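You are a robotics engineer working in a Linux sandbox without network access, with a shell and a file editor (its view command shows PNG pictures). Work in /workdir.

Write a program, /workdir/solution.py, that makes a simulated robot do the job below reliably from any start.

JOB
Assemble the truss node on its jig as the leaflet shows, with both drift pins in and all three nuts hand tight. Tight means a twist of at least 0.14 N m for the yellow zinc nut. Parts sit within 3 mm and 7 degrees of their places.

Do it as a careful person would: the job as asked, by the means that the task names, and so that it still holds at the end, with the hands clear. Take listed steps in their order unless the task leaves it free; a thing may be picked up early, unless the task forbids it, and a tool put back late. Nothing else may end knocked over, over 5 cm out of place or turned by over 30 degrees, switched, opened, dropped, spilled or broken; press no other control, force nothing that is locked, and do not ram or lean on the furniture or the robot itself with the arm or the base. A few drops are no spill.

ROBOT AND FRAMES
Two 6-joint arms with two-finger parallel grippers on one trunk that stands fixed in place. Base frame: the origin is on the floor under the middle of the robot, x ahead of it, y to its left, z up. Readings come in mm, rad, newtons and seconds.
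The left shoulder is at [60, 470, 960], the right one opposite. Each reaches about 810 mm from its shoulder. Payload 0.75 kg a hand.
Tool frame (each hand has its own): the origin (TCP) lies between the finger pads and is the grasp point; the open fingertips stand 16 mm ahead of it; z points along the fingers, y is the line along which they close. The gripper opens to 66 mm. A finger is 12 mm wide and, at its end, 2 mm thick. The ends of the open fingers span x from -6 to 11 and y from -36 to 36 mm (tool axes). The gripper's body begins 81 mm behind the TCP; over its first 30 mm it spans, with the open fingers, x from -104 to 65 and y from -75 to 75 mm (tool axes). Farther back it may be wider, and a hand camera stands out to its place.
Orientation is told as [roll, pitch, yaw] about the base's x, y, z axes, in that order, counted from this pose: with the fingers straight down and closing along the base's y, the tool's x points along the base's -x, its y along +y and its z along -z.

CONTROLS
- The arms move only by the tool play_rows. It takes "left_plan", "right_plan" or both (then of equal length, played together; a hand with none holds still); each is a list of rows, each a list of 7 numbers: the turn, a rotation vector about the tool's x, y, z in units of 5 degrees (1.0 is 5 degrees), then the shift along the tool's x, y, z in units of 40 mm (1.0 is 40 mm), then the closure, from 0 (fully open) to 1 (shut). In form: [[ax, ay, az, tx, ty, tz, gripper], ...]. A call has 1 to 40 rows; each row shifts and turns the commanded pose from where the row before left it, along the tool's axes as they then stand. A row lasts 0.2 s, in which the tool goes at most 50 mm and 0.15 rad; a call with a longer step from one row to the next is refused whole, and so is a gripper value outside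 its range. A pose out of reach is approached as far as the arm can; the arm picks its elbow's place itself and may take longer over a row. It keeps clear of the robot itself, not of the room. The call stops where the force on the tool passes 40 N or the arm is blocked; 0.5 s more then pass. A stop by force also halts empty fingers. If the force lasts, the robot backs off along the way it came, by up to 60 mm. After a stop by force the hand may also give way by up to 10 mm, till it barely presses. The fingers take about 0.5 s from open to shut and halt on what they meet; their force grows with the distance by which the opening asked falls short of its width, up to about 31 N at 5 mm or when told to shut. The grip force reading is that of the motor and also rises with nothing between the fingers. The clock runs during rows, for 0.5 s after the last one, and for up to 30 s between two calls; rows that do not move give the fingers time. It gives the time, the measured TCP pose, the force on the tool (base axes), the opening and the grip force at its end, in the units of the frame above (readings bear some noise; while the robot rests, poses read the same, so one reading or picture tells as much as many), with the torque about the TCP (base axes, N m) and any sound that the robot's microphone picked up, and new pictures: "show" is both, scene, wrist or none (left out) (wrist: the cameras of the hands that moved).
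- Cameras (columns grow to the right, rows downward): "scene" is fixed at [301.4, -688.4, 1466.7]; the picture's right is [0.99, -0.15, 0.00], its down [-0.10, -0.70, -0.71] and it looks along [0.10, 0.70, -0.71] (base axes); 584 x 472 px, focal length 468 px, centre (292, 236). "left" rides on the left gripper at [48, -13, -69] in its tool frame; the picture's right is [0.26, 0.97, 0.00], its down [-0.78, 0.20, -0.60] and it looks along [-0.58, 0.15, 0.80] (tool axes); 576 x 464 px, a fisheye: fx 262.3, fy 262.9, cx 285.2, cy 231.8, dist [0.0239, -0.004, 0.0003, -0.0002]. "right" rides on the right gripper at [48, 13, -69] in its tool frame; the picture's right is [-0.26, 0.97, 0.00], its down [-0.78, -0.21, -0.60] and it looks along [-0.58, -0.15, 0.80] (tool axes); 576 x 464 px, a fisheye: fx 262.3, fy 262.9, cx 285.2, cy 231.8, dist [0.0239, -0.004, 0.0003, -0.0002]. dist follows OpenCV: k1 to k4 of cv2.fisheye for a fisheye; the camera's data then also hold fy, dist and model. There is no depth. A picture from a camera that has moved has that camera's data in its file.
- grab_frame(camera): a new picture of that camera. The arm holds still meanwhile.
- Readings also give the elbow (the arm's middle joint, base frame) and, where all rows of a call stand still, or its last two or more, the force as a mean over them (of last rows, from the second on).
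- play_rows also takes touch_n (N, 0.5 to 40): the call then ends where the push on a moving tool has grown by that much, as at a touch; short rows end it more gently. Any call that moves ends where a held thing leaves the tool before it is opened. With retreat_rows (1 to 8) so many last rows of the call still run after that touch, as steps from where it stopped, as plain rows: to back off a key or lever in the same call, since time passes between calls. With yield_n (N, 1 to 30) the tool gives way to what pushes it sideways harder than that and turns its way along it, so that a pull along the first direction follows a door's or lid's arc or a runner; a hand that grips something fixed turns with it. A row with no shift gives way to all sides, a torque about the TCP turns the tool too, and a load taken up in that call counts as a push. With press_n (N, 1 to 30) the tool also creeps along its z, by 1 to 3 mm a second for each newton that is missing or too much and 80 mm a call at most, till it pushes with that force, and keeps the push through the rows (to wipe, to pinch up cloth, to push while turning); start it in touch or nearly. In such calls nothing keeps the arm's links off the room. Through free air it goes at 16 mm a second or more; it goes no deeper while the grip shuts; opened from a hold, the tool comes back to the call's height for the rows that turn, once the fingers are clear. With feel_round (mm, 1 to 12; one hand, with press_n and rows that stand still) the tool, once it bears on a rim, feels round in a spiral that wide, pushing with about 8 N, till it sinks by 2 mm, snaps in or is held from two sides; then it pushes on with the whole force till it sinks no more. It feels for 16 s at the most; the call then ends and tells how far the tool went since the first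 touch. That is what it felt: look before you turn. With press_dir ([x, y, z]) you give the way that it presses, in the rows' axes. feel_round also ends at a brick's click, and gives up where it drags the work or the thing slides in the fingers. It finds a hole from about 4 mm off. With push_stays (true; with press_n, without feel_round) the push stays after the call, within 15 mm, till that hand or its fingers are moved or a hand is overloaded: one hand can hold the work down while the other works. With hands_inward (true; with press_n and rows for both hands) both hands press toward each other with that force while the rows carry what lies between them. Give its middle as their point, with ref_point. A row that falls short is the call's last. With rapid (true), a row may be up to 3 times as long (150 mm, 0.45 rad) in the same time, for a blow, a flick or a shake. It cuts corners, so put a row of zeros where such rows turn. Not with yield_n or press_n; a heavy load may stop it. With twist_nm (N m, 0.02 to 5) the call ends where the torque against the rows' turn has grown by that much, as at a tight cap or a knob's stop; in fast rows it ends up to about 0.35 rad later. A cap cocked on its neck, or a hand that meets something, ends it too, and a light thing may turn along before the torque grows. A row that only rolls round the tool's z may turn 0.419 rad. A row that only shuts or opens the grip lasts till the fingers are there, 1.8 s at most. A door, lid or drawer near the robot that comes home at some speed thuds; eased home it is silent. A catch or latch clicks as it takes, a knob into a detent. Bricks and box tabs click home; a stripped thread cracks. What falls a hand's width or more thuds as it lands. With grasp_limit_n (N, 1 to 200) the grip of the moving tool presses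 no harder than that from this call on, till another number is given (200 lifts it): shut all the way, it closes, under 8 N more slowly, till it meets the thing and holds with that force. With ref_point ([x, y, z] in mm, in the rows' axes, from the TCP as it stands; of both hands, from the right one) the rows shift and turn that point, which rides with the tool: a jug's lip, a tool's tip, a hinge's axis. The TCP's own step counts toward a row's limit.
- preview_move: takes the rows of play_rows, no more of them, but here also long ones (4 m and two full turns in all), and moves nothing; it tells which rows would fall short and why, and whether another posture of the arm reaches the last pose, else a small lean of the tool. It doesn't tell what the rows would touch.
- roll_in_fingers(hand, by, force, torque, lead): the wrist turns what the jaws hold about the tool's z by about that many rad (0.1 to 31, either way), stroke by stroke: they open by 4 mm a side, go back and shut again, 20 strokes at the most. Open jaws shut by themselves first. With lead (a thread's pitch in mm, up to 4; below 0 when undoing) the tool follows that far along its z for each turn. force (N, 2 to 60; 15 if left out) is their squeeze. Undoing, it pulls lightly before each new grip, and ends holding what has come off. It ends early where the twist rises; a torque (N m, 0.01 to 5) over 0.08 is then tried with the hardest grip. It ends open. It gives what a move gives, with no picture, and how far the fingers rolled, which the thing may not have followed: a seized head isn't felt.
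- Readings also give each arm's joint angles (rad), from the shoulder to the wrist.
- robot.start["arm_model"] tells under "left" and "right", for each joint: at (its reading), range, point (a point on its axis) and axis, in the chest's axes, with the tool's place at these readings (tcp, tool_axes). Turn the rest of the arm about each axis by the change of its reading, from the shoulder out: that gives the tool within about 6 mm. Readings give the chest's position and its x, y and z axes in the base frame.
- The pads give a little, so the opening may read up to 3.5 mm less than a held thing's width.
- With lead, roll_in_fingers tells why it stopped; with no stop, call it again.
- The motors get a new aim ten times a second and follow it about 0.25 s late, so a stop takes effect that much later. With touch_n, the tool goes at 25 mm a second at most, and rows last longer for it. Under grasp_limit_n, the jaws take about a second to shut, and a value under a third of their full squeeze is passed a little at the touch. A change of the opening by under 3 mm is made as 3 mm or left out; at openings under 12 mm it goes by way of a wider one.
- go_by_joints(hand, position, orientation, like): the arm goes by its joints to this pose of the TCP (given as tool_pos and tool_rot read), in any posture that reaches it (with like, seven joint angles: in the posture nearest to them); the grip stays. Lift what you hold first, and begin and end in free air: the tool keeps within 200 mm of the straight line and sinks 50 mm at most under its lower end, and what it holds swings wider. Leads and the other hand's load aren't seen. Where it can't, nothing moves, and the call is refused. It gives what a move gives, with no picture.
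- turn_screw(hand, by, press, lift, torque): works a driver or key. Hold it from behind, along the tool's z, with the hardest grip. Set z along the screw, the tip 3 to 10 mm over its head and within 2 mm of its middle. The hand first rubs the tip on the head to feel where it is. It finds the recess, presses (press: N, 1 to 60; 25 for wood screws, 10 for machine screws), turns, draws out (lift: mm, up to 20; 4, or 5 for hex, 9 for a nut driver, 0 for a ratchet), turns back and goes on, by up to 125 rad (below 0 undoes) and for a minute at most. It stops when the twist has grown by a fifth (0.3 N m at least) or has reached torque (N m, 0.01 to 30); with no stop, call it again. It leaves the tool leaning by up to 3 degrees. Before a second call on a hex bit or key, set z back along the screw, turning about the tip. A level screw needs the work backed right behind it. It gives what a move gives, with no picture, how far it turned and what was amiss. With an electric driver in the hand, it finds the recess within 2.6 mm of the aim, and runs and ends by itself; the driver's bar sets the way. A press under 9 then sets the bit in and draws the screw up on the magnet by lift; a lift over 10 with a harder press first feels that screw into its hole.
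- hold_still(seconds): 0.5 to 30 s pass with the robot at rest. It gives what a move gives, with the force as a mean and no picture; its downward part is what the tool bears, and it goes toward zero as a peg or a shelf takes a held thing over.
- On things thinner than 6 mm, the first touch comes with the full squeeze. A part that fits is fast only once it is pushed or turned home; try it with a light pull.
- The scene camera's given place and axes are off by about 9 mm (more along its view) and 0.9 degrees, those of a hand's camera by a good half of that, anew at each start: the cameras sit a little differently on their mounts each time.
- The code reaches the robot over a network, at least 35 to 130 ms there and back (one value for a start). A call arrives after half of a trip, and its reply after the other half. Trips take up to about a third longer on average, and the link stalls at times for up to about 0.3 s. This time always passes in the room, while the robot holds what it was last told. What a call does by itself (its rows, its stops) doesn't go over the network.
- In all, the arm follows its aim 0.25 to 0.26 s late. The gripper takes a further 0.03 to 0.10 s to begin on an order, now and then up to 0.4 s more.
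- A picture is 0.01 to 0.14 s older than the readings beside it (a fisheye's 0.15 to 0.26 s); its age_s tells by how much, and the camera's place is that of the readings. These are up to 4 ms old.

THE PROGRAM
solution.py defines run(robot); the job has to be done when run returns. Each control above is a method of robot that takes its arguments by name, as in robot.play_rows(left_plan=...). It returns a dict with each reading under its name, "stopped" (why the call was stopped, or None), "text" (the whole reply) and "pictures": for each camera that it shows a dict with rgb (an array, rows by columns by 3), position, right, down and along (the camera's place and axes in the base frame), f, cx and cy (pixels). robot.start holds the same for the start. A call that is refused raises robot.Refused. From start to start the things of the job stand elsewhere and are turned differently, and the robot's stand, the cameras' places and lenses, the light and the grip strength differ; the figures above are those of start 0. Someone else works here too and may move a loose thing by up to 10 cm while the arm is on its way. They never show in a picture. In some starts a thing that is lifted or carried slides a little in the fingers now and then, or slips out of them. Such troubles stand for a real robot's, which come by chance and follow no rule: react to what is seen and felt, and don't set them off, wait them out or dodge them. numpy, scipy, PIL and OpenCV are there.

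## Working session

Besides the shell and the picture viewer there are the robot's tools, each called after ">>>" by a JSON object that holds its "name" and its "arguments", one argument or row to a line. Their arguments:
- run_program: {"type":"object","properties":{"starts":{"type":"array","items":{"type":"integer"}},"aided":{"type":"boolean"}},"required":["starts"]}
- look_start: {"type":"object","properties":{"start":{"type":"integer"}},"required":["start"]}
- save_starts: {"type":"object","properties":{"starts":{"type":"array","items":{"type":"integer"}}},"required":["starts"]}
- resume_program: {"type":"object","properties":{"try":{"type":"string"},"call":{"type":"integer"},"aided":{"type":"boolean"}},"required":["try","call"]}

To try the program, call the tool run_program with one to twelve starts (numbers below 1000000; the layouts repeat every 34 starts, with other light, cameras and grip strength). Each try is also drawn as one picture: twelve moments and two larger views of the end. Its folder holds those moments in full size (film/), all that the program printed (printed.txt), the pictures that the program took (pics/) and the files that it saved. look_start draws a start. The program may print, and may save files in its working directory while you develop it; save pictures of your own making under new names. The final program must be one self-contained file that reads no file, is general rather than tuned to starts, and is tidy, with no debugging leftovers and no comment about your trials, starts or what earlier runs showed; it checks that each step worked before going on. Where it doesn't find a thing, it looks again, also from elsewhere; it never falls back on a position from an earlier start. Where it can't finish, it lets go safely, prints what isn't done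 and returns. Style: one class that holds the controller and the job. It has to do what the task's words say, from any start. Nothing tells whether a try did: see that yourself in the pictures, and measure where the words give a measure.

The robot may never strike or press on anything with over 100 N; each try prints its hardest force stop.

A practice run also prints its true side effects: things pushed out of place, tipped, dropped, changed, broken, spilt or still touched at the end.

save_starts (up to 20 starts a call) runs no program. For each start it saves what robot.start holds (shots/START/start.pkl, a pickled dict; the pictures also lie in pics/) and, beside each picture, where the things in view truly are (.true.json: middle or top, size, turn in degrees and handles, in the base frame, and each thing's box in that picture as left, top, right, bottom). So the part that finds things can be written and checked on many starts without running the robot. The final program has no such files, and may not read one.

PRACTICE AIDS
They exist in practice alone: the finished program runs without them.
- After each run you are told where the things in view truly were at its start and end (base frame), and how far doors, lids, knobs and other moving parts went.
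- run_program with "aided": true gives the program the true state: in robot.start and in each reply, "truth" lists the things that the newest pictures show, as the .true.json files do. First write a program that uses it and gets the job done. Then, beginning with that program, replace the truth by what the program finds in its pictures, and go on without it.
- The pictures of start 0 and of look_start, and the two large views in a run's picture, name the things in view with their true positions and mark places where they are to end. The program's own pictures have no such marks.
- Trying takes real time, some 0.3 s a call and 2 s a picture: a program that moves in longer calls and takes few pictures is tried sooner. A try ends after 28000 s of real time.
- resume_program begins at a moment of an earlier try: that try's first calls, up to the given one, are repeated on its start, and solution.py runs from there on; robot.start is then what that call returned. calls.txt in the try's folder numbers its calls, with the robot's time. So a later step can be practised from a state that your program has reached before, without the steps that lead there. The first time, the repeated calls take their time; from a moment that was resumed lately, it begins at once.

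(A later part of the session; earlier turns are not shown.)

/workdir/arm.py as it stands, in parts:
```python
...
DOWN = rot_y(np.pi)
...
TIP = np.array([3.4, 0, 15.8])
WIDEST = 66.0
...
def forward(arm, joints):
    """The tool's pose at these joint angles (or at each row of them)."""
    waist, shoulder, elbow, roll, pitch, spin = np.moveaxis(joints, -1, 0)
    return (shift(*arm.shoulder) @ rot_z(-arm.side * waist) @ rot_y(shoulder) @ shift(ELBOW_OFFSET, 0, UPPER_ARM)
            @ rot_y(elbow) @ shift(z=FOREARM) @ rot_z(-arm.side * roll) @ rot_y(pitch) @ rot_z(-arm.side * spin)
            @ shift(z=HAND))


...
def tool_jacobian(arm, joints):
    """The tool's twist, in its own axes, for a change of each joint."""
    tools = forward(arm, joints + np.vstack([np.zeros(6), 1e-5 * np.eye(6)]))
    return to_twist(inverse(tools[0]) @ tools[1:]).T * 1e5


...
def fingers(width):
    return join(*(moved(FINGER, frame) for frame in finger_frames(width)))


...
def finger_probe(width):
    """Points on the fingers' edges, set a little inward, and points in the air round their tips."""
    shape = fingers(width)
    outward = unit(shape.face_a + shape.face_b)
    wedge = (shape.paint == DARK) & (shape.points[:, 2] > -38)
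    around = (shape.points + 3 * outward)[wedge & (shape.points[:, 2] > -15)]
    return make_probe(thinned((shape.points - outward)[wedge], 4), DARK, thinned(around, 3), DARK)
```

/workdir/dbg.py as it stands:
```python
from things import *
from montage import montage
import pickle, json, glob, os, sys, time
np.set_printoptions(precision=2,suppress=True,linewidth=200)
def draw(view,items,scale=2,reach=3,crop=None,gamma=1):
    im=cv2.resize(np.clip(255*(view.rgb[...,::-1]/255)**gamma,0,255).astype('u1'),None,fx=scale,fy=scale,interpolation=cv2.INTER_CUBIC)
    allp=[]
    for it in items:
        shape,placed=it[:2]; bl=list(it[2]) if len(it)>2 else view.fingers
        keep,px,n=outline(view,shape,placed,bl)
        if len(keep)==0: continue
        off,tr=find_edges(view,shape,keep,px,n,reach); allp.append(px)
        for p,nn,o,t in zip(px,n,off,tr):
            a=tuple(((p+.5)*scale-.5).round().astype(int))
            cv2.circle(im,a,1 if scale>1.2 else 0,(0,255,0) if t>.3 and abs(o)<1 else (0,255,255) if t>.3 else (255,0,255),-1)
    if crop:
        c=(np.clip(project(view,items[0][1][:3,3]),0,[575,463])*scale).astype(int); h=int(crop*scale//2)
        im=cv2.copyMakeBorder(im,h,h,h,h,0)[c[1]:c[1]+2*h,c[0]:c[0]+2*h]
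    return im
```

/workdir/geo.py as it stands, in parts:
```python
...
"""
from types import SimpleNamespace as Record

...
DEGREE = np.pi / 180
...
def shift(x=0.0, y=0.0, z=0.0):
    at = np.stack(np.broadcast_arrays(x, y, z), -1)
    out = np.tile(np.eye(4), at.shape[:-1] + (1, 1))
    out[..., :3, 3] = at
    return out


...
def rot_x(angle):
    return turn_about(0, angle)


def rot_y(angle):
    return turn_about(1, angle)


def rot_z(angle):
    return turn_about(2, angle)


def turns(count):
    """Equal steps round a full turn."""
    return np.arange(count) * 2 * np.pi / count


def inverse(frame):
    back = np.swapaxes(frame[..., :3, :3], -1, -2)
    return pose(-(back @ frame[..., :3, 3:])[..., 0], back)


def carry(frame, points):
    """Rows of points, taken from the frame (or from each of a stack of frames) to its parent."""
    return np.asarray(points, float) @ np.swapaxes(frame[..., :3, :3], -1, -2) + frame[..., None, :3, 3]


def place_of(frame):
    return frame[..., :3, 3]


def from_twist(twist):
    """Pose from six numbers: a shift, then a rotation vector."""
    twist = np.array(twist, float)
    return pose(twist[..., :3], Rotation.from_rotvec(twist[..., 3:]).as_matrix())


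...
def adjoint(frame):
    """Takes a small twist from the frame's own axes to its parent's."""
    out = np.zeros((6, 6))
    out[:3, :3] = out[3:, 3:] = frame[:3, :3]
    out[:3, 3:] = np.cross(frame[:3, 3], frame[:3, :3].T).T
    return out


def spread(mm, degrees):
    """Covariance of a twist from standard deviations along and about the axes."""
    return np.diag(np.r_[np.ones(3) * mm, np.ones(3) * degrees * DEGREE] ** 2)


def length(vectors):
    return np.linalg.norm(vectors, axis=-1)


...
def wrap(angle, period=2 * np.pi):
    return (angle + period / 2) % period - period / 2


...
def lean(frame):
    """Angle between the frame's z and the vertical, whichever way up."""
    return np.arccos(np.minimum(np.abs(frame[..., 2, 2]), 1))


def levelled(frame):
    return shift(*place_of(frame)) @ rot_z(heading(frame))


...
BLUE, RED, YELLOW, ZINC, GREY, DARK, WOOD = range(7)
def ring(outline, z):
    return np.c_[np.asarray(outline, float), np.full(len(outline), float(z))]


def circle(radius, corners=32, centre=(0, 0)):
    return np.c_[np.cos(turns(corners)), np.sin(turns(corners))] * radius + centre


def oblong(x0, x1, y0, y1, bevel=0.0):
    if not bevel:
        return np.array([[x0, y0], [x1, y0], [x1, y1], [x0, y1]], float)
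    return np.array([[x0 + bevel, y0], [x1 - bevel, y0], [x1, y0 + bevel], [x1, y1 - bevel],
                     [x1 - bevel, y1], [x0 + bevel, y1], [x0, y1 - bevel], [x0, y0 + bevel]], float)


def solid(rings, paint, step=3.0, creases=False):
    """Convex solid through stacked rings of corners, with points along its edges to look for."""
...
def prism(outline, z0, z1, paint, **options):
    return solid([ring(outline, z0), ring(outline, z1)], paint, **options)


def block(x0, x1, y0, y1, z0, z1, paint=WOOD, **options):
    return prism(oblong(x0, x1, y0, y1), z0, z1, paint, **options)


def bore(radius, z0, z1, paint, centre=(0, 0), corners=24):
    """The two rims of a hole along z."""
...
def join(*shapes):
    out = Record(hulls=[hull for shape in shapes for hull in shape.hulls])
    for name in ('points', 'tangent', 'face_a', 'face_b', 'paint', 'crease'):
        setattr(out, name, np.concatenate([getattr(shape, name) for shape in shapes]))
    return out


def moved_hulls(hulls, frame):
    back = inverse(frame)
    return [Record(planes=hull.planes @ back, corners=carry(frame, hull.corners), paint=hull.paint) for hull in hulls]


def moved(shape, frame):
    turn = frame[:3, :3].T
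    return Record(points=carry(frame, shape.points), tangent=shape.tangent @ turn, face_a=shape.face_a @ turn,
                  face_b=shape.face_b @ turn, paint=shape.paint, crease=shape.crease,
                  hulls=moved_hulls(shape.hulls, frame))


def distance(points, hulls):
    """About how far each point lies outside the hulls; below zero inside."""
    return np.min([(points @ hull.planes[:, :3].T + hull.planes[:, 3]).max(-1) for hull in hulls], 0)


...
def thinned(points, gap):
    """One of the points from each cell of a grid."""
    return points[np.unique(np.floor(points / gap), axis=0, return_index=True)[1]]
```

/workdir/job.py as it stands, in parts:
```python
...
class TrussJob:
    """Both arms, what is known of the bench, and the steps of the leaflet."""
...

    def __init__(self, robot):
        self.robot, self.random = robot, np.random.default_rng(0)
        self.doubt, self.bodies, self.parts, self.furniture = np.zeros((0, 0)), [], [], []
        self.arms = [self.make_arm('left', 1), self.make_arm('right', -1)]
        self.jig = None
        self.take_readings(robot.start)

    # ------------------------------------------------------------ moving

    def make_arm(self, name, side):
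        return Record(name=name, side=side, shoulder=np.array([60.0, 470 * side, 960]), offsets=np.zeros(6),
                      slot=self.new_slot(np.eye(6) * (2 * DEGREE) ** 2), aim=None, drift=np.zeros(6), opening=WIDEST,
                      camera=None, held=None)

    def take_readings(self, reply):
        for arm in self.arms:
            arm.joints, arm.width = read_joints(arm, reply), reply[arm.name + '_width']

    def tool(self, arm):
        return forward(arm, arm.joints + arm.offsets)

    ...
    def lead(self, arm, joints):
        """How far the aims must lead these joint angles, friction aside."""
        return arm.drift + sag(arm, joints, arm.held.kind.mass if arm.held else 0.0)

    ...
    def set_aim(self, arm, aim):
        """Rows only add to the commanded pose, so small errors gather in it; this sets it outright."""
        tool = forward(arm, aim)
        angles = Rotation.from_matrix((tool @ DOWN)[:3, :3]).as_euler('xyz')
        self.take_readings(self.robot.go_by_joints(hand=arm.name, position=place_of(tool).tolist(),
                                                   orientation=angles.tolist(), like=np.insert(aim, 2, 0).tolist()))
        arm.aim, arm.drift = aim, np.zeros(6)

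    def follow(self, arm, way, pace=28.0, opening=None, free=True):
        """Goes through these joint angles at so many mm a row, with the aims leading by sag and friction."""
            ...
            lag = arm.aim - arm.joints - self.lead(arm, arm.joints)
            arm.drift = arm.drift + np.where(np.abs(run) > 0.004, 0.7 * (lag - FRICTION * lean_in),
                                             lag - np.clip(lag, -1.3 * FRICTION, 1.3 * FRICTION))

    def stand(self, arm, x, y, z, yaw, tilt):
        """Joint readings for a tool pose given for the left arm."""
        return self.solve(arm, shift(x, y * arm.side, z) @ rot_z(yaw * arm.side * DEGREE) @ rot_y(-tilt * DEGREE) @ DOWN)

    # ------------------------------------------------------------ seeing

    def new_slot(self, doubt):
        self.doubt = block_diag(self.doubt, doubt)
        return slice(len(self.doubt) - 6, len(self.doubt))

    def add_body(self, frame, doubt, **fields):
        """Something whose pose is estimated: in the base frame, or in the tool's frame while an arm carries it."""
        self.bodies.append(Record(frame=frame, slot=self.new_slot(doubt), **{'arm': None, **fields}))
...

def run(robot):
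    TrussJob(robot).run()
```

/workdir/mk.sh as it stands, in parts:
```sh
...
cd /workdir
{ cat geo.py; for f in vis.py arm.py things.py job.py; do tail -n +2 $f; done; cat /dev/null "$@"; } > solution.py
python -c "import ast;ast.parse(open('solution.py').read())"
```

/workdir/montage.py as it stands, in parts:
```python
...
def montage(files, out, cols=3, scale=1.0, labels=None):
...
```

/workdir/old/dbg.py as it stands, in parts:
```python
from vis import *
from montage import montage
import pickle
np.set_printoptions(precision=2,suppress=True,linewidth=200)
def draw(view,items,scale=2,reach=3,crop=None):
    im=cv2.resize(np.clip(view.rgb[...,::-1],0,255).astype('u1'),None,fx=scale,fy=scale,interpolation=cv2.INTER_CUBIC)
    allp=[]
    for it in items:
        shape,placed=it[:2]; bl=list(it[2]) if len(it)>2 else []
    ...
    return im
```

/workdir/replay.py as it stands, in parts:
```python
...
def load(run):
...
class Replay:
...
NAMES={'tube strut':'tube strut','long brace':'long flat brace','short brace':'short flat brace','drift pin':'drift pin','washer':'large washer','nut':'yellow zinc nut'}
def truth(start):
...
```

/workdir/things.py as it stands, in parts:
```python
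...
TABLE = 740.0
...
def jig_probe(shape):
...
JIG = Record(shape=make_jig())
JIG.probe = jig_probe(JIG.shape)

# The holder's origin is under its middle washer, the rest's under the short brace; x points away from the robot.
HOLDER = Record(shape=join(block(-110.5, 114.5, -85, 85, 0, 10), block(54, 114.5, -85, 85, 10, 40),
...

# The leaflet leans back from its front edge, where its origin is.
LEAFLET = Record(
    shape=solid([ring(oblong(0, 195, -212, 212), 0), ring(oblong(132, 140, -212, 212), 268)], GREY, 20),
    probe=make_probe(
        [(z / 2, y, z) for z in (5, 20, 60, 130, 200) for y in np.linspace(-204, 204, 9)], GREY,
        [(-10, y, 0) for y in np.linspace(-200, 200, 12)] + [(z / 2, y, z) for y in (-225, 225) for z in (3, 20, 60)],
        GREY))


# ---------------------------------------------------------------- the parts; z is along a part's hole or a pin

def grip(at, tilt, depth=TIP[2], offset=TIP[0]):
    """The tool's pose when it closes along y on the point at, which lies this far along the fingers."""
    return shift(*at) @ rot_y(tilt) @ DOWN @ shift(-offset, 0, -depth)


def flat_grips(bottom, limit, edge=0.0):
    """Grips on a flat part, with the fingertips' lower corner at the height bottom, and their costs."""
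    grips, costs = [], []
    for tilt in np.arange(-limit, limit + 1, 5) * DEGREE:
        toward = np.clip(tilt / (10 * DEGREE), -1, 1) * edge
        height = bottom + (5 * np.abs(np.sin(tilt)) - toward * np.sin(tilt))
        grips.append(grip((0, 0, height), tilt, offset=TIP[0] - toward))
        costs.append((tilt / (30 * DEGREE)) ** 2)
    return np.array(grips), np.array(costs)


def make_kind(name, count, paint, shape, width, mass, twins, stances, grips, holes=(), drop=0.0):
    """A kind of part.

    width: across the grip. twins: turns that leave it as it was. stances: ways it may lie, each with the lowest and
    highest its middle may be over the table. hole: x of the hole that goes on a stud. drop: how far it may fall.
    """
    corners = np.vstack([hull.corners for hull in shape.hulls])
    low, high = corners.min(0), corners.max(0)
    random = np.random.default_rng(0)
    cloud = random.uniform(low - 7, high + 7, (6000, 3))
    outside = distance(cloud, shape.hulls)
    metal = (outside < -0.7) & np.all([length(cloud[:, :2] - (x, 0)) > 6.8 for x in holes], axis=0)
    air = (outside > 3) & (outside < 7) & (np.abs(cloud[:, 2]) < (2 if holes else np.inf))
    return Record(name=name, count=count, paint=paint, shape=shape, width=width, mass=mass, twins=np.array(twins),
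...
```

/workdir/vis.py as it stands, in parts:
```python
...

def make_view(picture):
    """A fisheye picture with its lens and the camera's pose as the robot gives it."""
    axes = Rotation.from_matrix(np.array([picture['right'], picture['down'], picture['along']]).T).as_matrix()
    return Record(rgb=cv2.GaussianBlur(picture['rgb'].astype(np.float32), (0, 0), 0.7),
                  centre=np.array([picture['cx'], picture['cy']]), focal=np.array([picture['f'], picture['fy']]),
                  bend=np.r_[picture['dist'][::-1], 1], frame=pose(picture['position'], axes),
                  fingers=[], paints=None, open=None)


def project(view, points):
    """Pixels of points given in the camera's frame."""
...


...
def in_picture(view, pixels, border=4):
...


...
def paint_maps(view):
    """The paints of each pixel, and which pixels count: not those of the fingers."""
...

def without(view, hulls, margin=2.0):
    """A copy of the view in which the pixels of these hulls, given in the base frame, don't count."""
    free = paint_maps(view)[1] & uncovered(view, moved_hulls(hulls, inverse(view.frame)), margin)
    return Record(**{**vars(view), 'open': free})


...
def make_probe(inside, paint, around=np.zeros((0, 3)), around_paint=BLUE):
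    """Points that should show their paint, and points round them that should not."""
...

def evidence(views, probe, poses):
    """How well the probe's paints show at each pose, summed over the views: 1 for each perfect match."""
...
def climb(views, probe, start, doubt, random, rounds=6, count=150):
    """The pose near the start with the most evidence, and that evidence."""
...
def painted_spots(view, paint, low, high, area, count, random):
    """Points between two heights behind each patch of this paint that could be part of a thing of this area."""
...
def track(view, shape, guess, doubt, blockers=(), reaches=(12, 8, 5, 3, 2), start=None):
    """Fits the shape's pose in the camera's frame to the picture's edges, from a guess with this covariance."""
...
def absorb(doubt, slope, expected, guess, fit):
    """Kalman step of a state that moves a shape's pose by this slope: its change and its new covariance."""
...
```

```bash
cd /workdir; python - <<'E'
s=open('things.py').read()
a=s.index("# The holder's origin")
s=s[:a]+'''# The leaflet leans back from its front edge, where its origin is.
LEAFLET = Record(
    shape=solid([ring(oblong(0, 195, -212, 212), 0), ring(oblong(132, 140, -212, 212), 268)], GREY, 20),
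    probe=make_probe(
        [(z / 2, y, z) for z in (5, 20, 60, 130, 200) for y in np.linspace(-204, 204, 9)], GREY,
        [(-10, y, 0) for y in np.linspace(-200, 200, 12)] + [(z / 2, y, z) for y in (-225, 225) for z in (3, 20, 60)],
        GREY))


# ---------------------------------------------------------------- the parts; z is along a part's hole or a pin

def grip(at, tilt, depth=TIP[2], offset=TIP[0]):
    """The tool's pose when it closes along y on the point at, which lies this far along the fingers."""
    return shift(*at) @ rot_y(tilt) @ DOWN @ shift(-offset, 0, -depth)


def flat_grips(width, bottom, limit, edge=0.0, cost=0.0, base=np.eye(4)):
    """Grips on a flat part with the fingertips' lower corner at the height bottom: pose, width and cost of each.

    In a tilted grip that corner comes nearer to the part's middle by edge.
    """
    grips = []
    for tilt in np.arange(-limit, limit + 1, 5) * DEGREE:
        toward = np.clip(tilt / (10 * DEGREE), -1, 1) * edge
        height = bottom + 5 * np.abs(np.sin(tilt)) - toward * np.sin(tilt)
        grips.append((base @ grip((0, 0, height), tilt, offset=TIP[0] - toward), width, cost + (tilt / 0.5) ** 2))
    return grips


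def make_kind(name, count, paint, shape, holes, mass, twins, variants, stances, grips):
    """A kind of part.

    holes: their places along x. twins: turns that leave the part as it was. variants: turns that its paint alone
    hardly shows. stances: ways it may lie, each with the lowest and highest its middle may be over the table.
    """
    corners = np.vstack([hull.corners for hull in shape.hulls])
    half, random = corners.max(0), np.random.default_rng(0)
    cloud = random.uniform(-half - 7, half + 7, (20000, 3))
    outside = distance(cloud, shape.hulls)
    level = np.abs(cloud[:, 2]) < (2 if holes else np.inf)
    metal = level & (outside < -0.7) & np.all([length(cloud[:, :2] - (x, 0)) > 6.8 for x in holes], axis=0)
    probe = make_probe(cloud[metal][:40], paint, cloud[level & (outside > 3) & (outside < 7)][:40], paint)
    frames, widths, costs = (np.array(column) for column in zip(*grips))
    return Record(name=name, count=count, paint=paint, shape=shape, mass=mass, twins=twins, variants=variants,
                  stances=stances, grips=Record(frames=frames, widths=widths, costs=costs), half=half, probe=probe,
                  area=4 * np.sort(half)[1:].prod(), points=thinned(np.vstack([corners, shape.points]), 5))


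def either_way_up(frames):
    return np.concatenate([frames, rot_x(np.pi) @ frames])


def make_tube():
    tab = prism([(-80, -17), (-77, -19.9), (-3, -19.9), (-3, 19.9), (-77, 19.9), (-80, 17)], -3.9, 3.9, RED,
                creases=True)
    pipe = moved(prism(circle(16.85, 40), -20, 80, RED, creases=True), rot_y(np.pi / 2))
    grips = [(shift(10) @ rot_x(roll) @ rot_z(flip) @ grip((0, 0, 0), tilt, 6, 2.5), 33.7,
              (tilt / 0.6) ** 2 + roll ** 2)
             for roll in np.arange(-60, 61, 10) * DEGREE for tilt in np.arange(-40, 41, 10) * DEGREE
             for flip in (0, np.pi)]
    variants = (rot_z(turns(2))[:, None] @ rot_x(np.array([0, -35, 35]) * DEGREE)).reshape(-1, 4, 4)
    return make_kind('tube strut', 1, RED, join(tab, pipe, bore(6.75, -3.9, 3.9, RED, (-60, 0))), [-60], 0.38,
                     rot_x(turns(2)), variants, [(rot_x(roll * DEGREE), 15, 50) for roll in (-38, 0, 38)], grips)


def make_brace(name, paint, half, mass):
    holes = [20 - half, half - 20]
    shape = join(prism(oblong(0.2 - half, half - 0.2, -19.8, 19.8, 3), -3.95, 3.95, paint),
                 *(bore(6.85, -3.95, 3.95, paint, (x, 0)) for x in holes))
    return make_kind(name, 1, paint, shape, holes, mass, either_way_up(rot_z(turns(2))), rot_z(turns(1)),
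                     [(np.eye(4), 3, 58)], flat_grips(40, -6.0, 45) + flat_grips(40, -3.2, 45, cost=0.3))


def make_pin():
    shape = solid([ring(circle(radius, 16), z) for radius, z in ((3.9, -42.5), (6.3, -27.5), (6.3, 27.5), (3.9, 42.5))],
                  DARK, step=2)
    grips = [(grip((0, 0, station), tilt, depth, 2.5), 12.6, tilt ** 2 + (depth > 7) * 0.3 + abs(station - 14) / 100)
             for station in (4, 14, 22) for depth in (7, 13) for tilt in np.arange(-70, 71, 10) * DEGREE]
    return make_kind('drift pin', 2, DARK, shape, [], 0.07, rot_z(turns(24)), rot_z(turns(1)),
                     [(np.eye(4), 52, 55), (rot_y(np.pi / 2), 5, 58)], grips)


def make_washer():
    shape = join(prism(circle(14.05), -1.5, 1.5, GREY), bore(6.4, -1.5, 1.5, GREY))
    return make_kind('washer', 3, GREY, shape, [0], 0.01, either_way_up(rot_z(turns(24))), rot_z(turns(1)),
                     [(np.eye(4), 1, 55)], flat_grips(28, -3.5, 30, 2.5) + flat_grips(28, -1.4, 30, 2.5, 0.5))


def make_nut():
    shape = join(prism(circle(10.95, 6), -4.9, 4.9, ZINC, step=2, creases=True), bore(5.9, -4.9, 4.9, ZINC))
    grips = flat_grips(19, -3.0, 35, 1.5) + flat_grips(21.9, -3.0, 55, 1.5, 3.0, rot_z(np.pi / 6))
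    grips += flat_grips(19, -3.0, 20, 0, 0.7, shift(3.5)) + flat_grips(19, -3.0, 20, 0, 0.7, shift(-3.5))
    return make_kind('nut', 3, ZINC, shape, [0], 0.015, either_way_up(rot_z(turns(6))), rot_z(turns(18)[:3]),
                     [(np.eye(4), 4, 20), (np.eye(4), 20, 64), (rot_x(np.pi / 2), 8, 25)], grips)


TUBE, PIN, WASHER, NUT = make_tube(), make_pin(), make_washer(), make_nut()
LONG_BRACE, SHORT_BRACE = make_brace('long brace', GREY, 85, 0.41), make_brace('short brace', YELLOW, 70, 0.33)
KINDS = [LONG_BRACE, SHORT_BRACE, WASHER, TUBE, PIN, NUT]

# The wooden stands hardly show on the wooden table; they are placed by the parts on their seats.
HOLDER = Record(shape=join(block(-110.5, 114.5, -85, 85, 0, 10), block(54, 114.5, -85, 85, 10, 40),
                           block(-3, 3, -80, 80, 10, 18)),
                seats=[(WASHER, (0, y, 19.5)) for y in (-58, 0, 58)] + [(PIN, (85, y, 52.5)) for y in (-40, 40)])
REST = Record(shape=join(block(-125, 125, -100, 100, 0, 8), block(-122, 41, 40, 50, 8, 21),
                         block(-122, 41, -50, -40, 8, 21), block(53, 122, -45, -35, 8, 21)),
              seats=[(LONG_BRACE, (-85, 0, 25)), (SHORT_BRACE, (0, 0, 25))])
'''
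open('things.py','w').write(s)
s=open('job.py').read()
a=s.index("    # ------------------------------------------------------------ seeing"); b=s.index("def run(robot)")
s=s[:a]+'''    # ------------------------------------------------------------ calibrating

    def snap(self, arm):
        view = make_view(self.robot.grab_frame(camera=arm.name)['pictures'][arm.name], arm.gains)
        if arm.camera is None:
            arm.camera = inverse(self.tool(arm)) @ view.frame
        view.arm, view.joints, view.width = arm, arm.joints, arm.width
        return self.place_view(view)

    def place_view(self, view):
        """Puts the view where the latest calibration has it."""
        arm = view.arm
        view.frame = forward(arm, view.joints + arm.offsets) @ arm.camera
        view.fingers = moved_hulls(fingers(view.width).hulls, inverse(arm.camera))
        return view

    def obstacles(self, *ignored):
        """The hulls of the jig, the stands, the leaflet and the parts that lie somewhere, in the base frame."""
        bodies = [self.jig] + self.furniture + [part for part in self.parts if not part.arm]
        return [hull for body in bodies if not any(body is other for other in ignored)
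                for hull in moved_hulls(body.kind.shape.hulls, body.frame)]

    def blockers(self, view, body):
        """What may hide a body in this view, in the camera's frame."""
        hulls, held = view.fingers + moved_hulls(self.obstacles(body), inverse(view.frame)), view.arm.held
        if held and held is not body:
            hulls += moved_hulls(held.kind.shape.hulls, inverse(view.arm.camera) @ held.frame)
        return hulls

    def match(self, view, kind, guess, doubt, blockers):
        """Fits a shape near a guess in the camera's frame; if that goes badly, its paint is searched for first."""
        fit = track(view, kind.shape, guess, doubt, blockers)
        if fit.share < 0.65:
            start, _ = climb([view], kind.probe, view.frame @ guess, doubt, self.random)
            other = track(view, kind.shape, guess, doubt, blockers, start=inverse(view.frame) @ start)
            fit = other if other.count > fit.count else fit
        return fit

    def calibrate(self, view, kind, guess, slope, blockers, least):
        """Learns offsets, mounts and the jig's pose from a fit of the fingers or the jig, if enough edges match."""
        back = adjoint(inverse(guess))
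        slope[:, view.arm.camera_slot] = -back
        expected = slope @ self.doubt @ slope.T + back @ spread(0.15, 0.07) @ back.T
        fit = view.fit = self.match(view, kind, guess, expected, blockers)
        if fit.share < 0.4 or fit.count < least:
            return False
        change, self.doubt = absorb(self.doubt, slope, expected, guess, fit)
        for arm in self.arms:
            arm.offsets = arm.offsets + change[arm.slot]
            arm.camera = arm.camera @ from_twist(change[arm.camera_slot])
        if self.jig:
            nudge = self.jig.frame @ from_twist(change[-6:]) @ inverse(self.jig.frame)
            for body in [self.jig] + self.furniture + [part for part in self.parts if not part.arm]:
                body.frame = nudge @ body.frame
        self.place_view(view)
        return True

    def calibrate_on_fingers(self, view):
        hand = Record(shape=fingers(view.width), probe=finger_probe(view.width))
        bare = Record(**{**vars(view), 'fingers': [], 'open': None})
        return self.calibrate(bare, hand, inverse(view.arm.camera), np.zeros((6, len(self.doubt))), [], 90)

    def calibrate_on_jig(self, view, least=60):
        arm, guess = view.arm, inverse(self.place_view(view).frame) @ self.jig.frame
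        slope = np.eye(len(self.doubt))[-6:]
        slope[:, arm.slot] = -adjoint(inverse(arm.camera @ guess)) @ tool_jacobian(arm, view.joints + arm.offsets)
        return self.calibrate(view, JIG, guess, slope, self.blockers(view, self.jig), least)

    def find_upright(self, kind, views, low, high):
        """The best pose on the table, within these bounds of x, y and yaw, and its evidence."""
        x, y, yaw = self.random.uniform(low, high, (3000, 3)).T
        poses = shift(x, y, TABLE) @ rot_z(yaw)
        start = poses[evidence(views, kind.probe, poses).argmax()]
        return climb(views, kind.probe, start, spread((15, 20, 0.01), (0.01, 0.01, 4)), self.random)

    def find_jig(self, views):
        """Finds the cameras' mounts from the fingers, then the jig, and from that the joints' offsets."""
        for view in views:
            self.calibrate_on_fingers(view)
        frame, score = self.find_upright(JIG, [self.place_view(view) for view in views], (250, -250, -0.4),
                                         (500, 250, 0.4))
        if score < 1:
            return False
        self.jig = Record(kind=JIG, frame=frame)
        views = sorted(views, key=lambda view: -evidence([view], JIG.probe, frame[None])[0])
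        for arm in self.arms:
            self.balance(arm, [view for view in views if view.arm is arm])
        missed = [view for view in views if not self.calibrate_on_jig(view, 200)]
        missed = [view for view in missed if not self.calibrate_on_jig(view)]
        return all(sum(view.arm is arm for view in views) > sum(view.arm is arm for view in missed)
                   for arm in self.arms)

    def balance(self, arm, views):
        """Sets the camera's colour gains so that the jig's two paints look as they should."""
        logs = []
        for paint in (BLUE, RED):
            points = carry(self.jig.frame, JIG.probe.points[(JIG.probe.paint == paint) & (JIG.probe.weight > 0)])
            colours = np.vstack([colours_at(view, points, paint) for view in views])
            if len(colours) < 10:
                return
            logs.append(np.median(np.log(colours + 4), 0))
        gains = np.exp(JIG_COLOUR - np.mean(logs, 0)).astype(np.float32)
        arm.gains = arm.gains * gains
        for view in views:
            view.rgb, view.paints = view.rgb * gains, None

    # ------------------------------------------------------------ finding the parts

    def see(self, view, part, noise=0.15):
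        """Fits a part to a view whose own place is good to so many mm, and takes the result if it is sound."""
        guess = inverse(view.arm.camera if part.arm else view.frame) @ part.frame
        back = adjoint(inverse(guess))
        expected = part.doubt + back @ spread(noise, noise / 5) @ back.T
        fit = self.match(view, part.kind, guess, expected, self.blockers(view, part.source or part))
        if fit.share > 0.35 and fit.count > 8:
            change, part.doubt = absorb(part.doubt, np.eye(6), expected, guess, fit)
            part.frame = part.frame @ from_twist(change)
        return fit

    def examine(self, kind, frame, views, mm, noise, source=None):
        """The best fit to the views of a part that lies near this pose: flat or upright, unless it plainly leans."""
        weights = np.array([evidence([view], kind.probe, frame[None])[0] for view in views])
        views = [views[i] for i in np.argsort(-weights)[:3] if weights[i] > 0.25 * weights.max()] or views[:1]
        starts = [(frame @ variant, 1.0) for variant in kind.variants]
        if lean(frame) < 25 * DEGREE and kind is not TUBE:
            starts += [(levelled(frame) @ variant, 1.2) for variant in kind.variants]
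        trials = []
        for start, bonus in starts:
            tilt = 0.3 if bonus > 1 else 10
            trial = Record(kind=kind, frame=start, doubt=spread(mm, (tilt, tilt, 10)), arm=None, source=source)
            fits = [self.see(view, trial, noise) for view in views]
            trial.count = sum(fit.count for fit in fits)
            trial.share = trial.count / max(sum(fit.seen for fit in fits), 12)
            trials.append((trial.count * bonus, trial))
        return max(trials, key=lambda pair: pair[0])[1]

    def candidates(self, kind, views):
        """Poses where the views show the paint and outline of this kind, the likeliest first."""
        obstacles, poses, doubts, found = self.obstacles(), [], [], []
        alike = [hull for hull in obstacles if hull.paint == kind.paint or (hull.paint, kind.paint) == (YELLOW, ZINC)]
        views = [without(view, alike) for view in views]
        for stance, low, high in kind.stances:
            count, rise = (20 if kind.half.max() < 20 else 100), np.abs(stance[2, :3]) @ kind.half / 2
            spots = np.vstack([painted_spots(view, kind.paint, TABLE + low, TABLE + high + rise, kind.area, count,
                                             self.random) for view in views])
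            spots = spots[(np.abs(spots[:, :2] - (500, 0)) < (370, 700)).all(1) & (distance(spots, obstacles) > -3)]
            spots[:, 2] = np.minimum(spots[:, 2], TABLE + high)
            poses += list(shift(*spots.T) @ rot_z(self.random.uniform(0, 2 * np.pi, len(spots))) @ stance)
            doubts += [spread(np.minimum(2 + kind.half / 8, (high - low) / 2), 2 if high - low < 5 else 8)] * len(spots)
        poses = np.reshape(poses, (-1, 4, 4))
        scores = evidence(views, kind.probe, poses)
        while len(found) < 2 * kind.count + 3 and scores.max(initial=0) > 0.15:
            best = scores.argmax()
            found.append(climb(views, kind.probe, poses[best], doubts[best], self.random, 8, 100))
            scores[distance(carry(inverse(found[-1][0]), place_of(poses)), kind.shape.hulls) < 8] = 0
            scores[length(place_of(poses) - place_of(poses[best])) < 12] = 0
        return sorted(found, key=lambda pair: -pair[1])

    def is_free(self, part):
        """Whether a newly seen part is where a part could be: not within another thing."""
        points = carry(part.frame, part.kind.probe.points[part.kind.probe.weight > 0])
        inside = (distance(points, self.obstacles()) < -2) | (points[:, 2] < TABLE - 4)
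        others = [length(place_of(other.frame) - place_of(part.frame)) for other in self.parts
                  if other.kind is part.kind and not other.arm]
        return inside.mean() < (0.55 if part.kind is PIN else 0.25) and min(others, default=99) > 15

    def missing(self, kind):
        return kind.count - sum(part.kind is kind for part in self.parts)

    def find_parts(self, views, kinds):
        for kind in kinds:
            for frame, score in self.candidates(kind, views) if self.missing(kind) else ():
                part = Record(kind=kind, frame=frame)
                if self.missing(kind) and score > 0.4 and self.is_free(part):
                    part = self.examine(kind, frame, views, 4, 1.0)
                    part.score, part.step = score, None
                    if part.share > 0.35 and self.is_free(part):
                        self.parts.append(part)
            self.find_stands()

    def find_stands(self):
        """Places each stand so that as many loose parts as possible lie on its seats."""
        for stand in (HOLDER, REST):
            pairs = [(np.array(seat), place_of(part.frame)) for kind, seat in stand.seats
                     for part in self.parts if part.kind is kind and not part.arm]
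            known = next((body for body in self.furniture if body.kind is stand), None)
            frames = [known.frame] if known else []
            for (seat_a, at_a), (seat_b, at_b) in combinations(pairs, 2):
                yaw = wrap(np.arctan2(*(at_b - at_a)[1::-1]) - np.arctan2(*(seat_b - seat_a)[1::-1]))
                if abs(yaw) < 70 * DEGREE and length(seat_b - seat_a) > 1:
                    frames.append(shift(*(at_a + at_b)[:2] / 2, TABLE) @ rot_z(yaw) @ shift(*-(seat_a + seat_b)[:2] / 2))
            counts = [sum(length(carry(frame, [seat])[0] - at) < 7 for seat, at in pairs) for frame in frames]
            if max(counts, default=0) >= 2:
                self.furniture = [body for body in self.furniture if body is not known]
                self.furniture.append(Record(kind=stand, frame=frames[np.argmax(counts)]))

    def run(self):
        for arm in self.arms:
            self.set_aim(arm, self.stand(arm, *self.PARKING))
        self.views = views = []
        for arm in self.arms:
            for stand in self.SURVEY:
                self.follow(arm, self.stand(arm, *stand), 35)
                self.views.append(self.snap(arm))
            self.follow(arm, self.stand(arm, *self.PARKING))
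        assert self.find_jig(views)
        views = [self.place_view(view) for view in views]
        frame, score = self.find_upright(LEAFLET, views, (560, -300, -0.5), (850, 300, 0.5))
        self.furniture.append(Record(kind=LEAFLET, frame=frame))
        self.find_parts(views, KINDS)


'''+s[b:]
a=s.index("    def __init__"); b=s.index("    def take_readings")
s=s[:a]+'''    def __init__(self, robot):
        self.robot, self.random = robot, np.random.default_rng(0)
        self.arms = [self.make_arm('left', 1, 0), self.make_arm('right', -1, 12)]
        self.jig, self.furniture, self.parts = None, [], []
        # The covariance of what is calibrated: for each arm its joints' offsets and its camera's mount, then the jig.
        self.doubt = block_diag(*[np.eye(6) * (2 * DEGREE) ** 2, spread(5, 0.6)] * 2, spread((15, 15, 0.3), (0.03, 0.03, 3)))
        self.take_readings(robot.start)

    # ------------------------------------------------------------ moving

    @staticmethod
    def make_arm(name, side, first):
        return Record(name=name, side=side, shoulder=np.array([60.0, 470 * side, 960]), offsets=np.zeros(6),
                      slot=slice(first, first + 6), camera_slot=slice(first + 6, first + 12), camera=None,
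                      gains=np.ones(3, np.float32), aim=None, drift=np.zeros(6), opening=WIDEST, held=None, load=0.0)

'''+s[b:]
s=s.replace("arm.held.kind.mass if arm.held else 0.0","arm.load")
open('job.py','w').write(s)
s=open('vis.py').read()
s=s.replace("def make_view(picture):","def make_view(picture, gains=1):").replace("(0, 0), 0.7),","(0, 0), 0.7) * gains,")
s=s.replace('''def without(view''','''def colours_at(view, points, paint):
    """The colours of those of the points, given in the base frame, that show this paint."""
    maps, free = paint_maps(view)
    pixels = project(view, carry(inverse(view.frame), points))
    columns, rows = pixels[in_picture(view, pixels, 20)].astype(int).T
    return view.rgb[rows, columns][free[rows, columns] & (maps[rows, columns, paint] > 0.5)]


def without(view''')
open('vis.py','w').write(s)
s=open('things.py').read()
s=s.replace("JIG.probe = jig_probe(JIG.shape)\n","JIG.probe = jig_probe(JIG.shape)\nJIG_COLOUR = np.array([4.62, 4.73, 4.82])  # the mean of the logarithms of its blue and its red in white light\n")
open('things.py','w').write(s)
s=open('geo.py').read()
s=s.replace("from types import","from itertools import combinations\nfrom types import")
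open('geo.py','w').write(s)
E
cat > tmp/s1.py <<'E'
from replay import *
for st in map(int,sys.argv[1:]):
    j=TrussJob(Replay(load(f'runs/010_start{st}'))); t0=time.time(); j.run(); T=truth(st); j.robot=None
    def err(p):
        tt=np.array([t['centre'] for t in T if t['name']==NAMES[p.kind.name]]).reshape(-1,3); d=tt-place_of(p.frame)
        return '%.0f,%.0f,%.0f'%tuple(d[length(d).argmin()]) if len(d) and length(d).min()<25 else '(%d,%d,%d)'%tuple(place_of(p.frame))
    print('==',st,'%.0fs'%(time.time()-t0),len(j.furniture),'missing',[k.name for k in KINDS if j.missing(k)],' '.join('%s%.1f/%.2f/%.0f°[%s]'%(p.kind.name[0],p.score,p.share,lean(p.frame)/DEGREE,err(p)) for p in j.parts))
    for v in j.views: v.paints=None
    pickle.dump(j,open(f'tmp/j{st}.pkl','wb'))
E
python tmp/s1.py 4 7 11 14 15 16 > tmp/o1 & python tmp/s1.py 25 26 27 28 29 31 > tmp/o2; wait; cat tmp/o1 tmp/o2
```

```text
== 4 14s 3 missing [] l1.9/0.84/0°[-1,3,-2] s2.0/0.80/0°[-0,3,-2] w3.0/0.87/0°[1,3,-1] w3.0/0.86/0°[0,3,-1] w2.0/0.90/0°[1,3,-2] t2.7/0.71/1°[-1,3,-1] d2.5/0.94/0°[1,3,-1] d1.8/0.98/0°[1,3,-2] n3.0/0.70/0°[1,3,-2] n2.0/0.81/0°[1,2,-1] n2.0/0.77/0°[1,2,-2]
== 7 14s 3 missing [] l2.8/0.83/0°[-2,1,1] s2.7/0.80/0°[-1,2,-2] w3.6/0.86/0°[2,3,-0] w3.6/0.89/0°[3,2,-1] w3.0/0.88/0°[2,2,-1] t2.5/0.69/2°[-1,1,0] d1.8/0.80/0°[2,3,-1] d1.4/0.87/0°[2,3,-1] n3.4/0.58/0°[0,3,-0] n2.8/0.60/0°[4,2,-2] n2.6/0.62/0°[2,2,-0]
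== 11 18s 3 missing ['tube strut'] l3.0/0.76/0°[2,-3,0] s3.4/0.89/0°[1,-3,-1] w3.5/0.84/0°[-0,-1,-3] w3.0/0.86/0°[0,-1,-3] w2.3/0.89/0°[-0,-1,-3] d2.2/1.00/0°[0,-2,-1] d1.4/0.99/0°[1,-2,-2] n4.2/0.74/0°[-1,-2,0] n3.0/0.78/0°[0,-2,-0] n2.6/0.58/0°[1,-2,-4]
== 14 16s 3 missing [] l2.1/0.84/0°[1,0,-0] s2.9/0.89/0°[1,0,-1] w2.9/0.88/0°[-1,1,-1] w2.0/0.93/0°[-1,1,-1] w2.0/0.90/0°[-1,1,-1] t1.7/0.69/40°[-0,-1,0] d1.5/0.96/0°[-1,0,-3] d1.4/0.99/0°[-0,1,-2] n3.8/0.57/0°[-1,0,-1] n3.4/0.73/0°[-2,1,-0] n3.0/0.75/0°[-1,-0,-2]
== 15 13s 3 missing [] l2.5/0.49/0°[5,-22,3] s2.8/0.87/0°[4,-4,-2] w4.0/0.90/0°[-1,-3,-1] w3.0/0.87/0°[-1,-3,-1] w3.0/0.90/0°[-2,-2,-1] t2.9/0.73/7°[6,-4,-2] d2.0/0.98/0°[-1,-3,-1] d1.9/0.90/0°[-1,-3,-1] n2.7/0.62/0°[-2,-3,-1] n2.6/0.56/0°[1,-3,-1] n2.0/0.75/0°[0,-2,-1]
== 16 11s 3 missing [] l2.1/0.84/0°[-2,-3,-0] s2.1/0.83/0°[-1,-4,-1] w3.6/0.88/0°[-9,-6,-3] w2.0/0.94/0°[-9,-6,-3] w2.0/0.92/0°[-11,-6,-4] t2.8/0.74/38°[-2,-6,-0] d1.8/0.99/0°[-9,-7,-4] d1.4/0.92/0°[-9,-8,-5] n4.1/0.53/0°[-7,-6,-1] n3.7/0.65/0°[-5,-7,-1] n2.9/0.74/0°[-9,-4,-2]
== 25 15s 3 missing [] l3.0/0.79/0°[-3,0,0] s3.0/0.96/0°[-4,0,0] w3.3/0.87/0°[-2,1,-1] w2.7/0.90/0°[-3,2,-1] w2.0/0.91/0°[-3,2,-0] t2.7/0.51/10°[1,1,-1] d1.8/0.98/0°[-2,1,-0] d1.3/0.99/0°[-2,2,-1] n3.8/0.59/0°[-2,1,0] n3.3/0.47/0°[-4,1,1] n2.9/0.72/0°[-2,0,-1]
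== 26 15s 3 missing [] l2.0/0.98/0°[-1,2,0] s2.2/0.82/0°[-1,3,0] w2.6/0.93/0°[4,3,-1] w2.1/0.91/0°[5,4,-1] w2.0/0.91/0°[5,5,-0] t3.2/0.78/0°[-1,4,0] d1.7/0.85/0°[5,4,-1] d1.1/0.83/0°[4,6,3] n3.1/0.47/80°[7,4,-1] n2.6/0.64/0°[5,6,0] n2.2/0.57/56°[(721,-102,804)]
== 27 13s 3 missing [] l2.0/0.71/0°[-2,4,-2] s3.1/0.84/0°[-2,3,-1] w3.9/0.89/0°[-0,2,1] w3.8/0.88/0°[-1,2,1] w3.5/0.94/0°[-0,4,2] t2.5/0.42/25°[7,8,-6] d1.5/0.94/0°[-0,3,2] d1.4/0.90/0°[-0,3,2] n4.0/0.69/0°[0,4,2] n2.7/0.52/0°[-0,4,1] n0.8/0.36/84°[11,-5,-9]
== 28 13s 3 missing [] l3.0/0.88/0°[3,0,2] s2.3/0.89/0°[3,0,1] w3.4/0.88/0°[5,1,0] w3.0/0.88/0°[5,-0,-0] w3.0/0.92/0°[5,1,0] t2.6/0.57/25°[4,0,0] d2.0/0.99/0°[5,0,-0] d1.4/0.53/84°[(460,80,751)] n3.9/0.57/0°[5,1,-1] n2.6/0.35/47°[4,0,-4] n1.8/0.63/0°[6,-0,-1]
== 29 13s 3 missing [] l2.6/0.80/0°[-4,0,-2] s2.8/0.90/0°[-4,1,-2] w3.8/0.86/0°[-4,3,1] w3.1/0.85/0°[-4,2,0] w3.0/0.90/0°[-4,2,0] t2.1/0.71/7°[-3,1,-2] d1.9/0.92/0°[-3,2,1] d1.5/1.00/0°[-4,2,1] n4.9/0.46/0°[-3,2,-0] n3.2/0.58/0°[-3,1,-0] n2.5/0.43/0°[-4,1,0]
== 31 12s 3 missing [] l2.1/0.84/0°[3,-5,-1] s2.9/0.78/0°[2,-5,-1] w3.0/0.84/0°[-5,-5,0] w2.3/0.89/0°[-5,-5,0] w2.3/0.89/0°[-5,-5,0] t3.2/0.41/6°[4,0,-1] d1.7/0.99/0°[-4,-7,-1] d0.8/0.98/0°[-3,-6,-1] n3.9/0.66/0°[-7,-4,0] n2.6/0.71/0°[-4,-3,-1] n0.7/0.54/0°[(378,-236,774)]
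```

```bash
cd /workdir; python - <<'E'
s=open('job.py').read()
a=s.index("    def is_free(self"); b=s.index("    def find_stands")
s=s[:a]+'''    def gaps(self, points, *ignored):
        """How far each point is from the table and from all that stands on it."""
        return np.minimum(distance(points, self.obstacles(*ignored)), points[..., 2] - TABLE)

    def is_free(self, kind, frame):
        """Whether a part could be at this pose: not within another thing, and not one that is known already."""
        inside = self.gaps(carry(frame, kind.probe.points[kind.probe.weight > 0])) < -4
        others = [length(place_of(part.frame) - place_of(frame)) for part in self.parts
                  if part.kind is kind and not part.arm]
        return inside.mean() < (0.55 if kind is PIN and lean(frame) < 0.3 else 0.25) and min(others, default=99) > 15

    def missing(self, kind):
        return kind.count - sum(part.kind is kind for part in self.parts)

    def find_parts(self, views, kinds):
        """Adds the missing parts of these kinds that the views show."""
        for kind in filter(self.missing, kinds):
            found = []
            for frame, score in self.candidates(kind, views):
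                if score > 0.4 and self.is_free(kind, frame):
                    part = self.examine(kind, frame, views, 4, 1.0)
                    afloat = kind is NUT and self.gaps(carry(part.frame, kind.points)).min() > 7
                    part.score = (part.share * min(score / max(len(views) / 5, 0.8), 1) ** 0.3
                                  * (0.8 if lean(part.frame) > 0.2 else 1) * (0.6 if afloat else 1))
                    found.append(part)
            for part in sorted(found, key=lambda part: -part.score):
                if self.missing(kind) and part.score > 0.25 and self.is_free(kind, part.frame):
                    self.parts.append(part)
            self.find_stands()

'''+s[b:]
s=s.replace("arm=None, source=source)","arm=None, source=source,\n                           step=None)")
s=s.replace('''        starts = [(frame @ variant, 1.0) for variant in kind.variants]
        if lean(frame) < 25 * DEGREE and kind is not TUBE:
            starts += [(levelled(frame) @ variant, 1.2) for variant in kind.variants]
''','''        starts = [(frame @ variant, 1.0) for variant in kind.variants]
        if kind is not TUBE and (lean(frame) < 25 * DEGREE or kind is NUT):
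            starts += [(levelled(frame) @ variant, 1.2) for variant in kind.variants]
''')
open('job.py','w').write(s)
E
cat > tmp/s5.py <<'E'
from replay import *
j=pickle.load(open('tmp/j11.pkl','rb'))
for f,sc in j.candidates(TUBE,j.views):
    p=j.examine(TUBE,f,j.views,4,1.); print(place_of(f),sc,j.is_free(TUBE,f),place_of(p.frame),p.share,j.is_free(TUBE,p.frame))
E
python tmp/s5.py; python tmp/s1.py 11 15 26 > tmp/o1 & python tmp/s1.py 27 28 31 > tmp/o2; wait; cat tmp/o1 tmp/o2
```

```text
[682.96 376.85 758.01] 2.42903319792822 True [684.98 382.12 755.53] 0.3479203 True
[667.42 372.07 772.81] 2.223412679042667 True [667.42 372.07 772.81] 0.29209033 True
[679.46 352.74 765.81] 2.163971410668455 True [679.46 352.74 765.81] 0.3145479 True
[667.59 380.71 777.27] 1.8736688359640539 True [667.59 380.71 777.27] 0.30343512 True
[760.99  -9.34 787.59] 1.0928447135724129 False [760.99  -9.34 787.59] 0.19122304 True
== 11 20s 3 missing [] l0.8/0.76/0°[2,-3,0] s0.9/0.89/0°[1,-3,-0] w0.9/0.93/0°[-1,-2,-1] w0.9/1.00/0°[-1,-9,12] w0.9/0.86/0°[0,-1,-2] t0.3/0.31/10°[(671,362,772)] d1.0/0.99/0°[-1,-2,-0] d1.0/0.99/0°[1,-2,-2] n0.8/0.81/0°[-0,3,-6] n0.7/0.74/0°[-1,-2,0] n0.6/0.57/0°[0,-2,-3]
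== 15 20s 3 missing [] l0.8/0.81/0°[3,-5,2] s0.9/0.87/0°[4,-4,-2] w0.9/0.93/0°[-1,-3,1] w0.9/0.98/0°[-13,-1,16] w0.9/0.91/0°[-2,-2,-1] t0.7/0.68/8°[7,-3,-3] d1.0/0.97/0°[-1,-4,-2] d0.9/0.90/0°[-1,-3,-1] n0.7/0.74/0°[0,-2,-1] n0.6/0.62/0°[-2,-3,-1] n0.5/0.55/0°[1,-3,-1]
== 26 21s 3 missing [] l1.0/0.98/0°[-1,2,-0] s0.8/0.82/0°[-1,3,-1] w0.9/0.93/0°[5,4,1] w0.9/0.92/0°[5,5,0] w0.9/0.92/0°[4,3,-1] t0.8/0.78/0°[-1,4,1] d0.9/0.88/0°[5,4,-1] d0.7/0.83/0°[4,6,3] n0.6/0.63/0°[6,5,-2] n0.5/0.52/0°[6,4,-2] n0.5/0.52/0°[(514,-111,756)]
== 27 19s 3 missing [] l0.7/0.74/0°[-4,-2,6] s0.8/0.84/0°[-2,3,-1] w0.9/0.92/0°[-1,3,4] w0.9/0.91/0°[-0,4,2] w0.9/0.90/0°[-1,3,3] t0.4/0.46/18°[3,7,-4] d0.9/0.90/0°[-0,3,2] d0.9/0.90/0°[-0,3,2] n0.7/0.71/0°[0,3,1] n0.5/0.52/0°[-0,4,1] n0.3/0.32/0°[1,2,1]
== 28 22s 3 missing [] l0.9/0.88/0°[3,0,2] s0.9/0.90/0°[3,2,4] w0.9/0.91/0°[5,2,2] w0.9/0.89/0°[4,2,1] w0.9/0.88/0°[5,-0,-0] t0.4/0.56/22°[3,0,2] d1.0/0.99/0°[5,0,-0] d1.0/1.00/0°[6,1,-1] n0.6/0.65/0°[5,-0,-1] n0.6/0.56/0°[6,1,-3] n0.4/0.58/54°[(750,-240,801)]
== 31 18s 3 missing [] l0.8/0.84/0°[3,-5,-1] s0.8/0.79/0°[3,-4,-2] w0.9/0.88/0°[-5,-5,0] w0.9/0.87/0°[-5,-6,1] w0.9/0.95/0°[-14,0,16] t0.6/0.57/0°[5,-4,-4] d0.8/1.00/0°[-3,-7,-1] d0.7/0.70/0°[-4,-7,-1] n0.7/0.71/0°[-4,-4,-1] n0.6/0.63/0°[-7,-4,0] n0.3/0.63/8°[(378,-237,774)]
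```

```bash
cd /workdir; python - <<'E'
s=open('job.py').read()
s=s.replace('''                    part.score = (part.share * min(score / max(len(views) / 5, 0.8), 1) ** 0.3
                                  * (0.8 if lean(part.frame) > 0.2 else 1) * (0.6 if afloat else 1))
''','''                    part.score = part.count * score * (0.7 if lean(part.frame) > 0.2 else 1) * (0.4 if afloat else 1)
''').replace("part.score > 0.25 and","part.share > 0.3 and")
open('job.py','w').write(s)
E
python tmp/s1.py 11 15 26 > tmp/o1 & python tmp/s1.py 27 28 31 > tmp/o2; wait; cat tmp/o1 tmp/o2
cat > tmp/s3.py <<'E'
from replay import *
ims=[]
for st,kind,i in((11,TUBE,0),(27,TUBE,0),(27,NUT,2),(28,NUT,2),(31,NUT,2)):
    j=pickle.load(open(f'tmp/j{st}.pkl','rb')); p=[p for p in j.parts if p.kind is not None and p.kind.name==kind.name][i]
    w=[evidence([v],kind.probe,p.frame[None])[0] for v in j.views]
    for k in np.argsort(w)[::-1][:3]:
        v=j.views[k]; c=200 if kind is TUBE else 50
        ims.append(draw(v,[(kind.shape,inverse(v.frame)@p.frame)],360/c,crop=c))
montage(ims,'tmp/m.png',5)
E
python tmp/s3.py
```

```text
== 11 24s 3 missing [] l1226.6/0.76/0°[2,-3,0] s1570.3/0.89/0°[1,-3,-0] w500.8/0.83/0°[-0,-1,-3] w445.9/0.86/0°[0,-1,-2] w272.5/0.91/0°[-0,-1,-3] t409.5/0.34/26°[8,3,-8] d527.5/0.99/0°[-1,-2,-0] d191.7/0.99/0°[1,-2,-2] n809.7/0.74/0°[-1,-2,0] n622.7/0.78/0°[0,-2,-0] n384.6/0.58/0°[-0,-2,-2]
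== 15 25s 3 missing [] l699.1/0.81/0°[3,-5,2] s1089.0/0.87/0°[4,-4,-2] w624.9/0.90/0°[-1,-3,-1] w471.3/0.91/0°[-2,-2,-1] w456.0/0.87/0°[-1,-3,-1] t1274.9/0.68/8°[7,-3,-3] d354.8/0.96/0°[-1,-3,-1] d339.3/0.91/0°[-1,-3,-1] n461.1/0.61/0°[-2,-3,-1] n393.6/0.55/0°[1,-3,-1] n266.1/0.75/0°[0,-2,-1]
== 26 25s 3 missing [] l744.5/0.98/0°[-1,2,0] s730.2/0.82/0°[-1,3,-1] w352.0/0.92/0°[4,3,-1] w233.2/0.91/0°[5,4,-0] w212.0/0.91/0°[5,4,-1] t1514.9/0.78/0°[-1,4,0] d228.8/0.85/0°[5,4,-1] d64.8/0.83/0°[4,6,3] n413.9/0.64/0°[5,6,0] n403.7/0.52/0°[4,5,-1] n195.4/0.54/55°[(722,-102,804)]
== 27 22s 3 missing [] l715.4/0.74/0°[-4,-2,6] s1227.1/0.84/0°[-2,3,-1] w609.1/0.89/0°[0,3,1] w576.1/0.88/0°[-0,2,1] w575.8/0.91/0°[-0,4,2] t559.2/0.46/18°[3,7,-4] d178.6/0.91/0°[-0,3,2] d178.5/0.91/0°[-0,3,1] n675.0/0.64/0°[0,4,1] n389.9/0.52/0°[-0,4,1] n106.8/0.31/0°[1,2,0]
== 28 25s 3 missing [] l1361.4/0.88/0°[3,0,2] s628.1/0.89/0°[3,1,1] w519.2/0.88/0°[5,1,0] w468.1/0.91/0°[5,1,0] w458.2/0.88/0°[5,-0,-0] t684.5/0.56/24°[4,-0,-1] d401.9/0.99/0°[5,0,-0] d187.2/0.99/0°[5,1,-0] n589.7/0.57/0°[5,1,-1] n212.1/0.48/88°[6,0,-1] n201.3/0.66/0°[6,-0,-1]
== 31 24s 3 missing [] l675.8/0.84/0°[3,-5,-1] s951.5/0.78/0°[2,-5,-1] w434.4/0.84/0°[-5,-5,-0] w226.4/0.88/0°[-5,-5,0] w224.2/0.87/0°[-5,-6,1] t1271.0/0.57/0°[5,-4,-4] d261.6/0.99/0°[-5,-7,-0] d53.0/1.00/0°[-3,-7,-1] n680.4/0.64/0°[-7,-4,1] n476.4/0.70/0°[-4,-3,-1] n13.5/0.50/0°[(378,-236,775)]
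```

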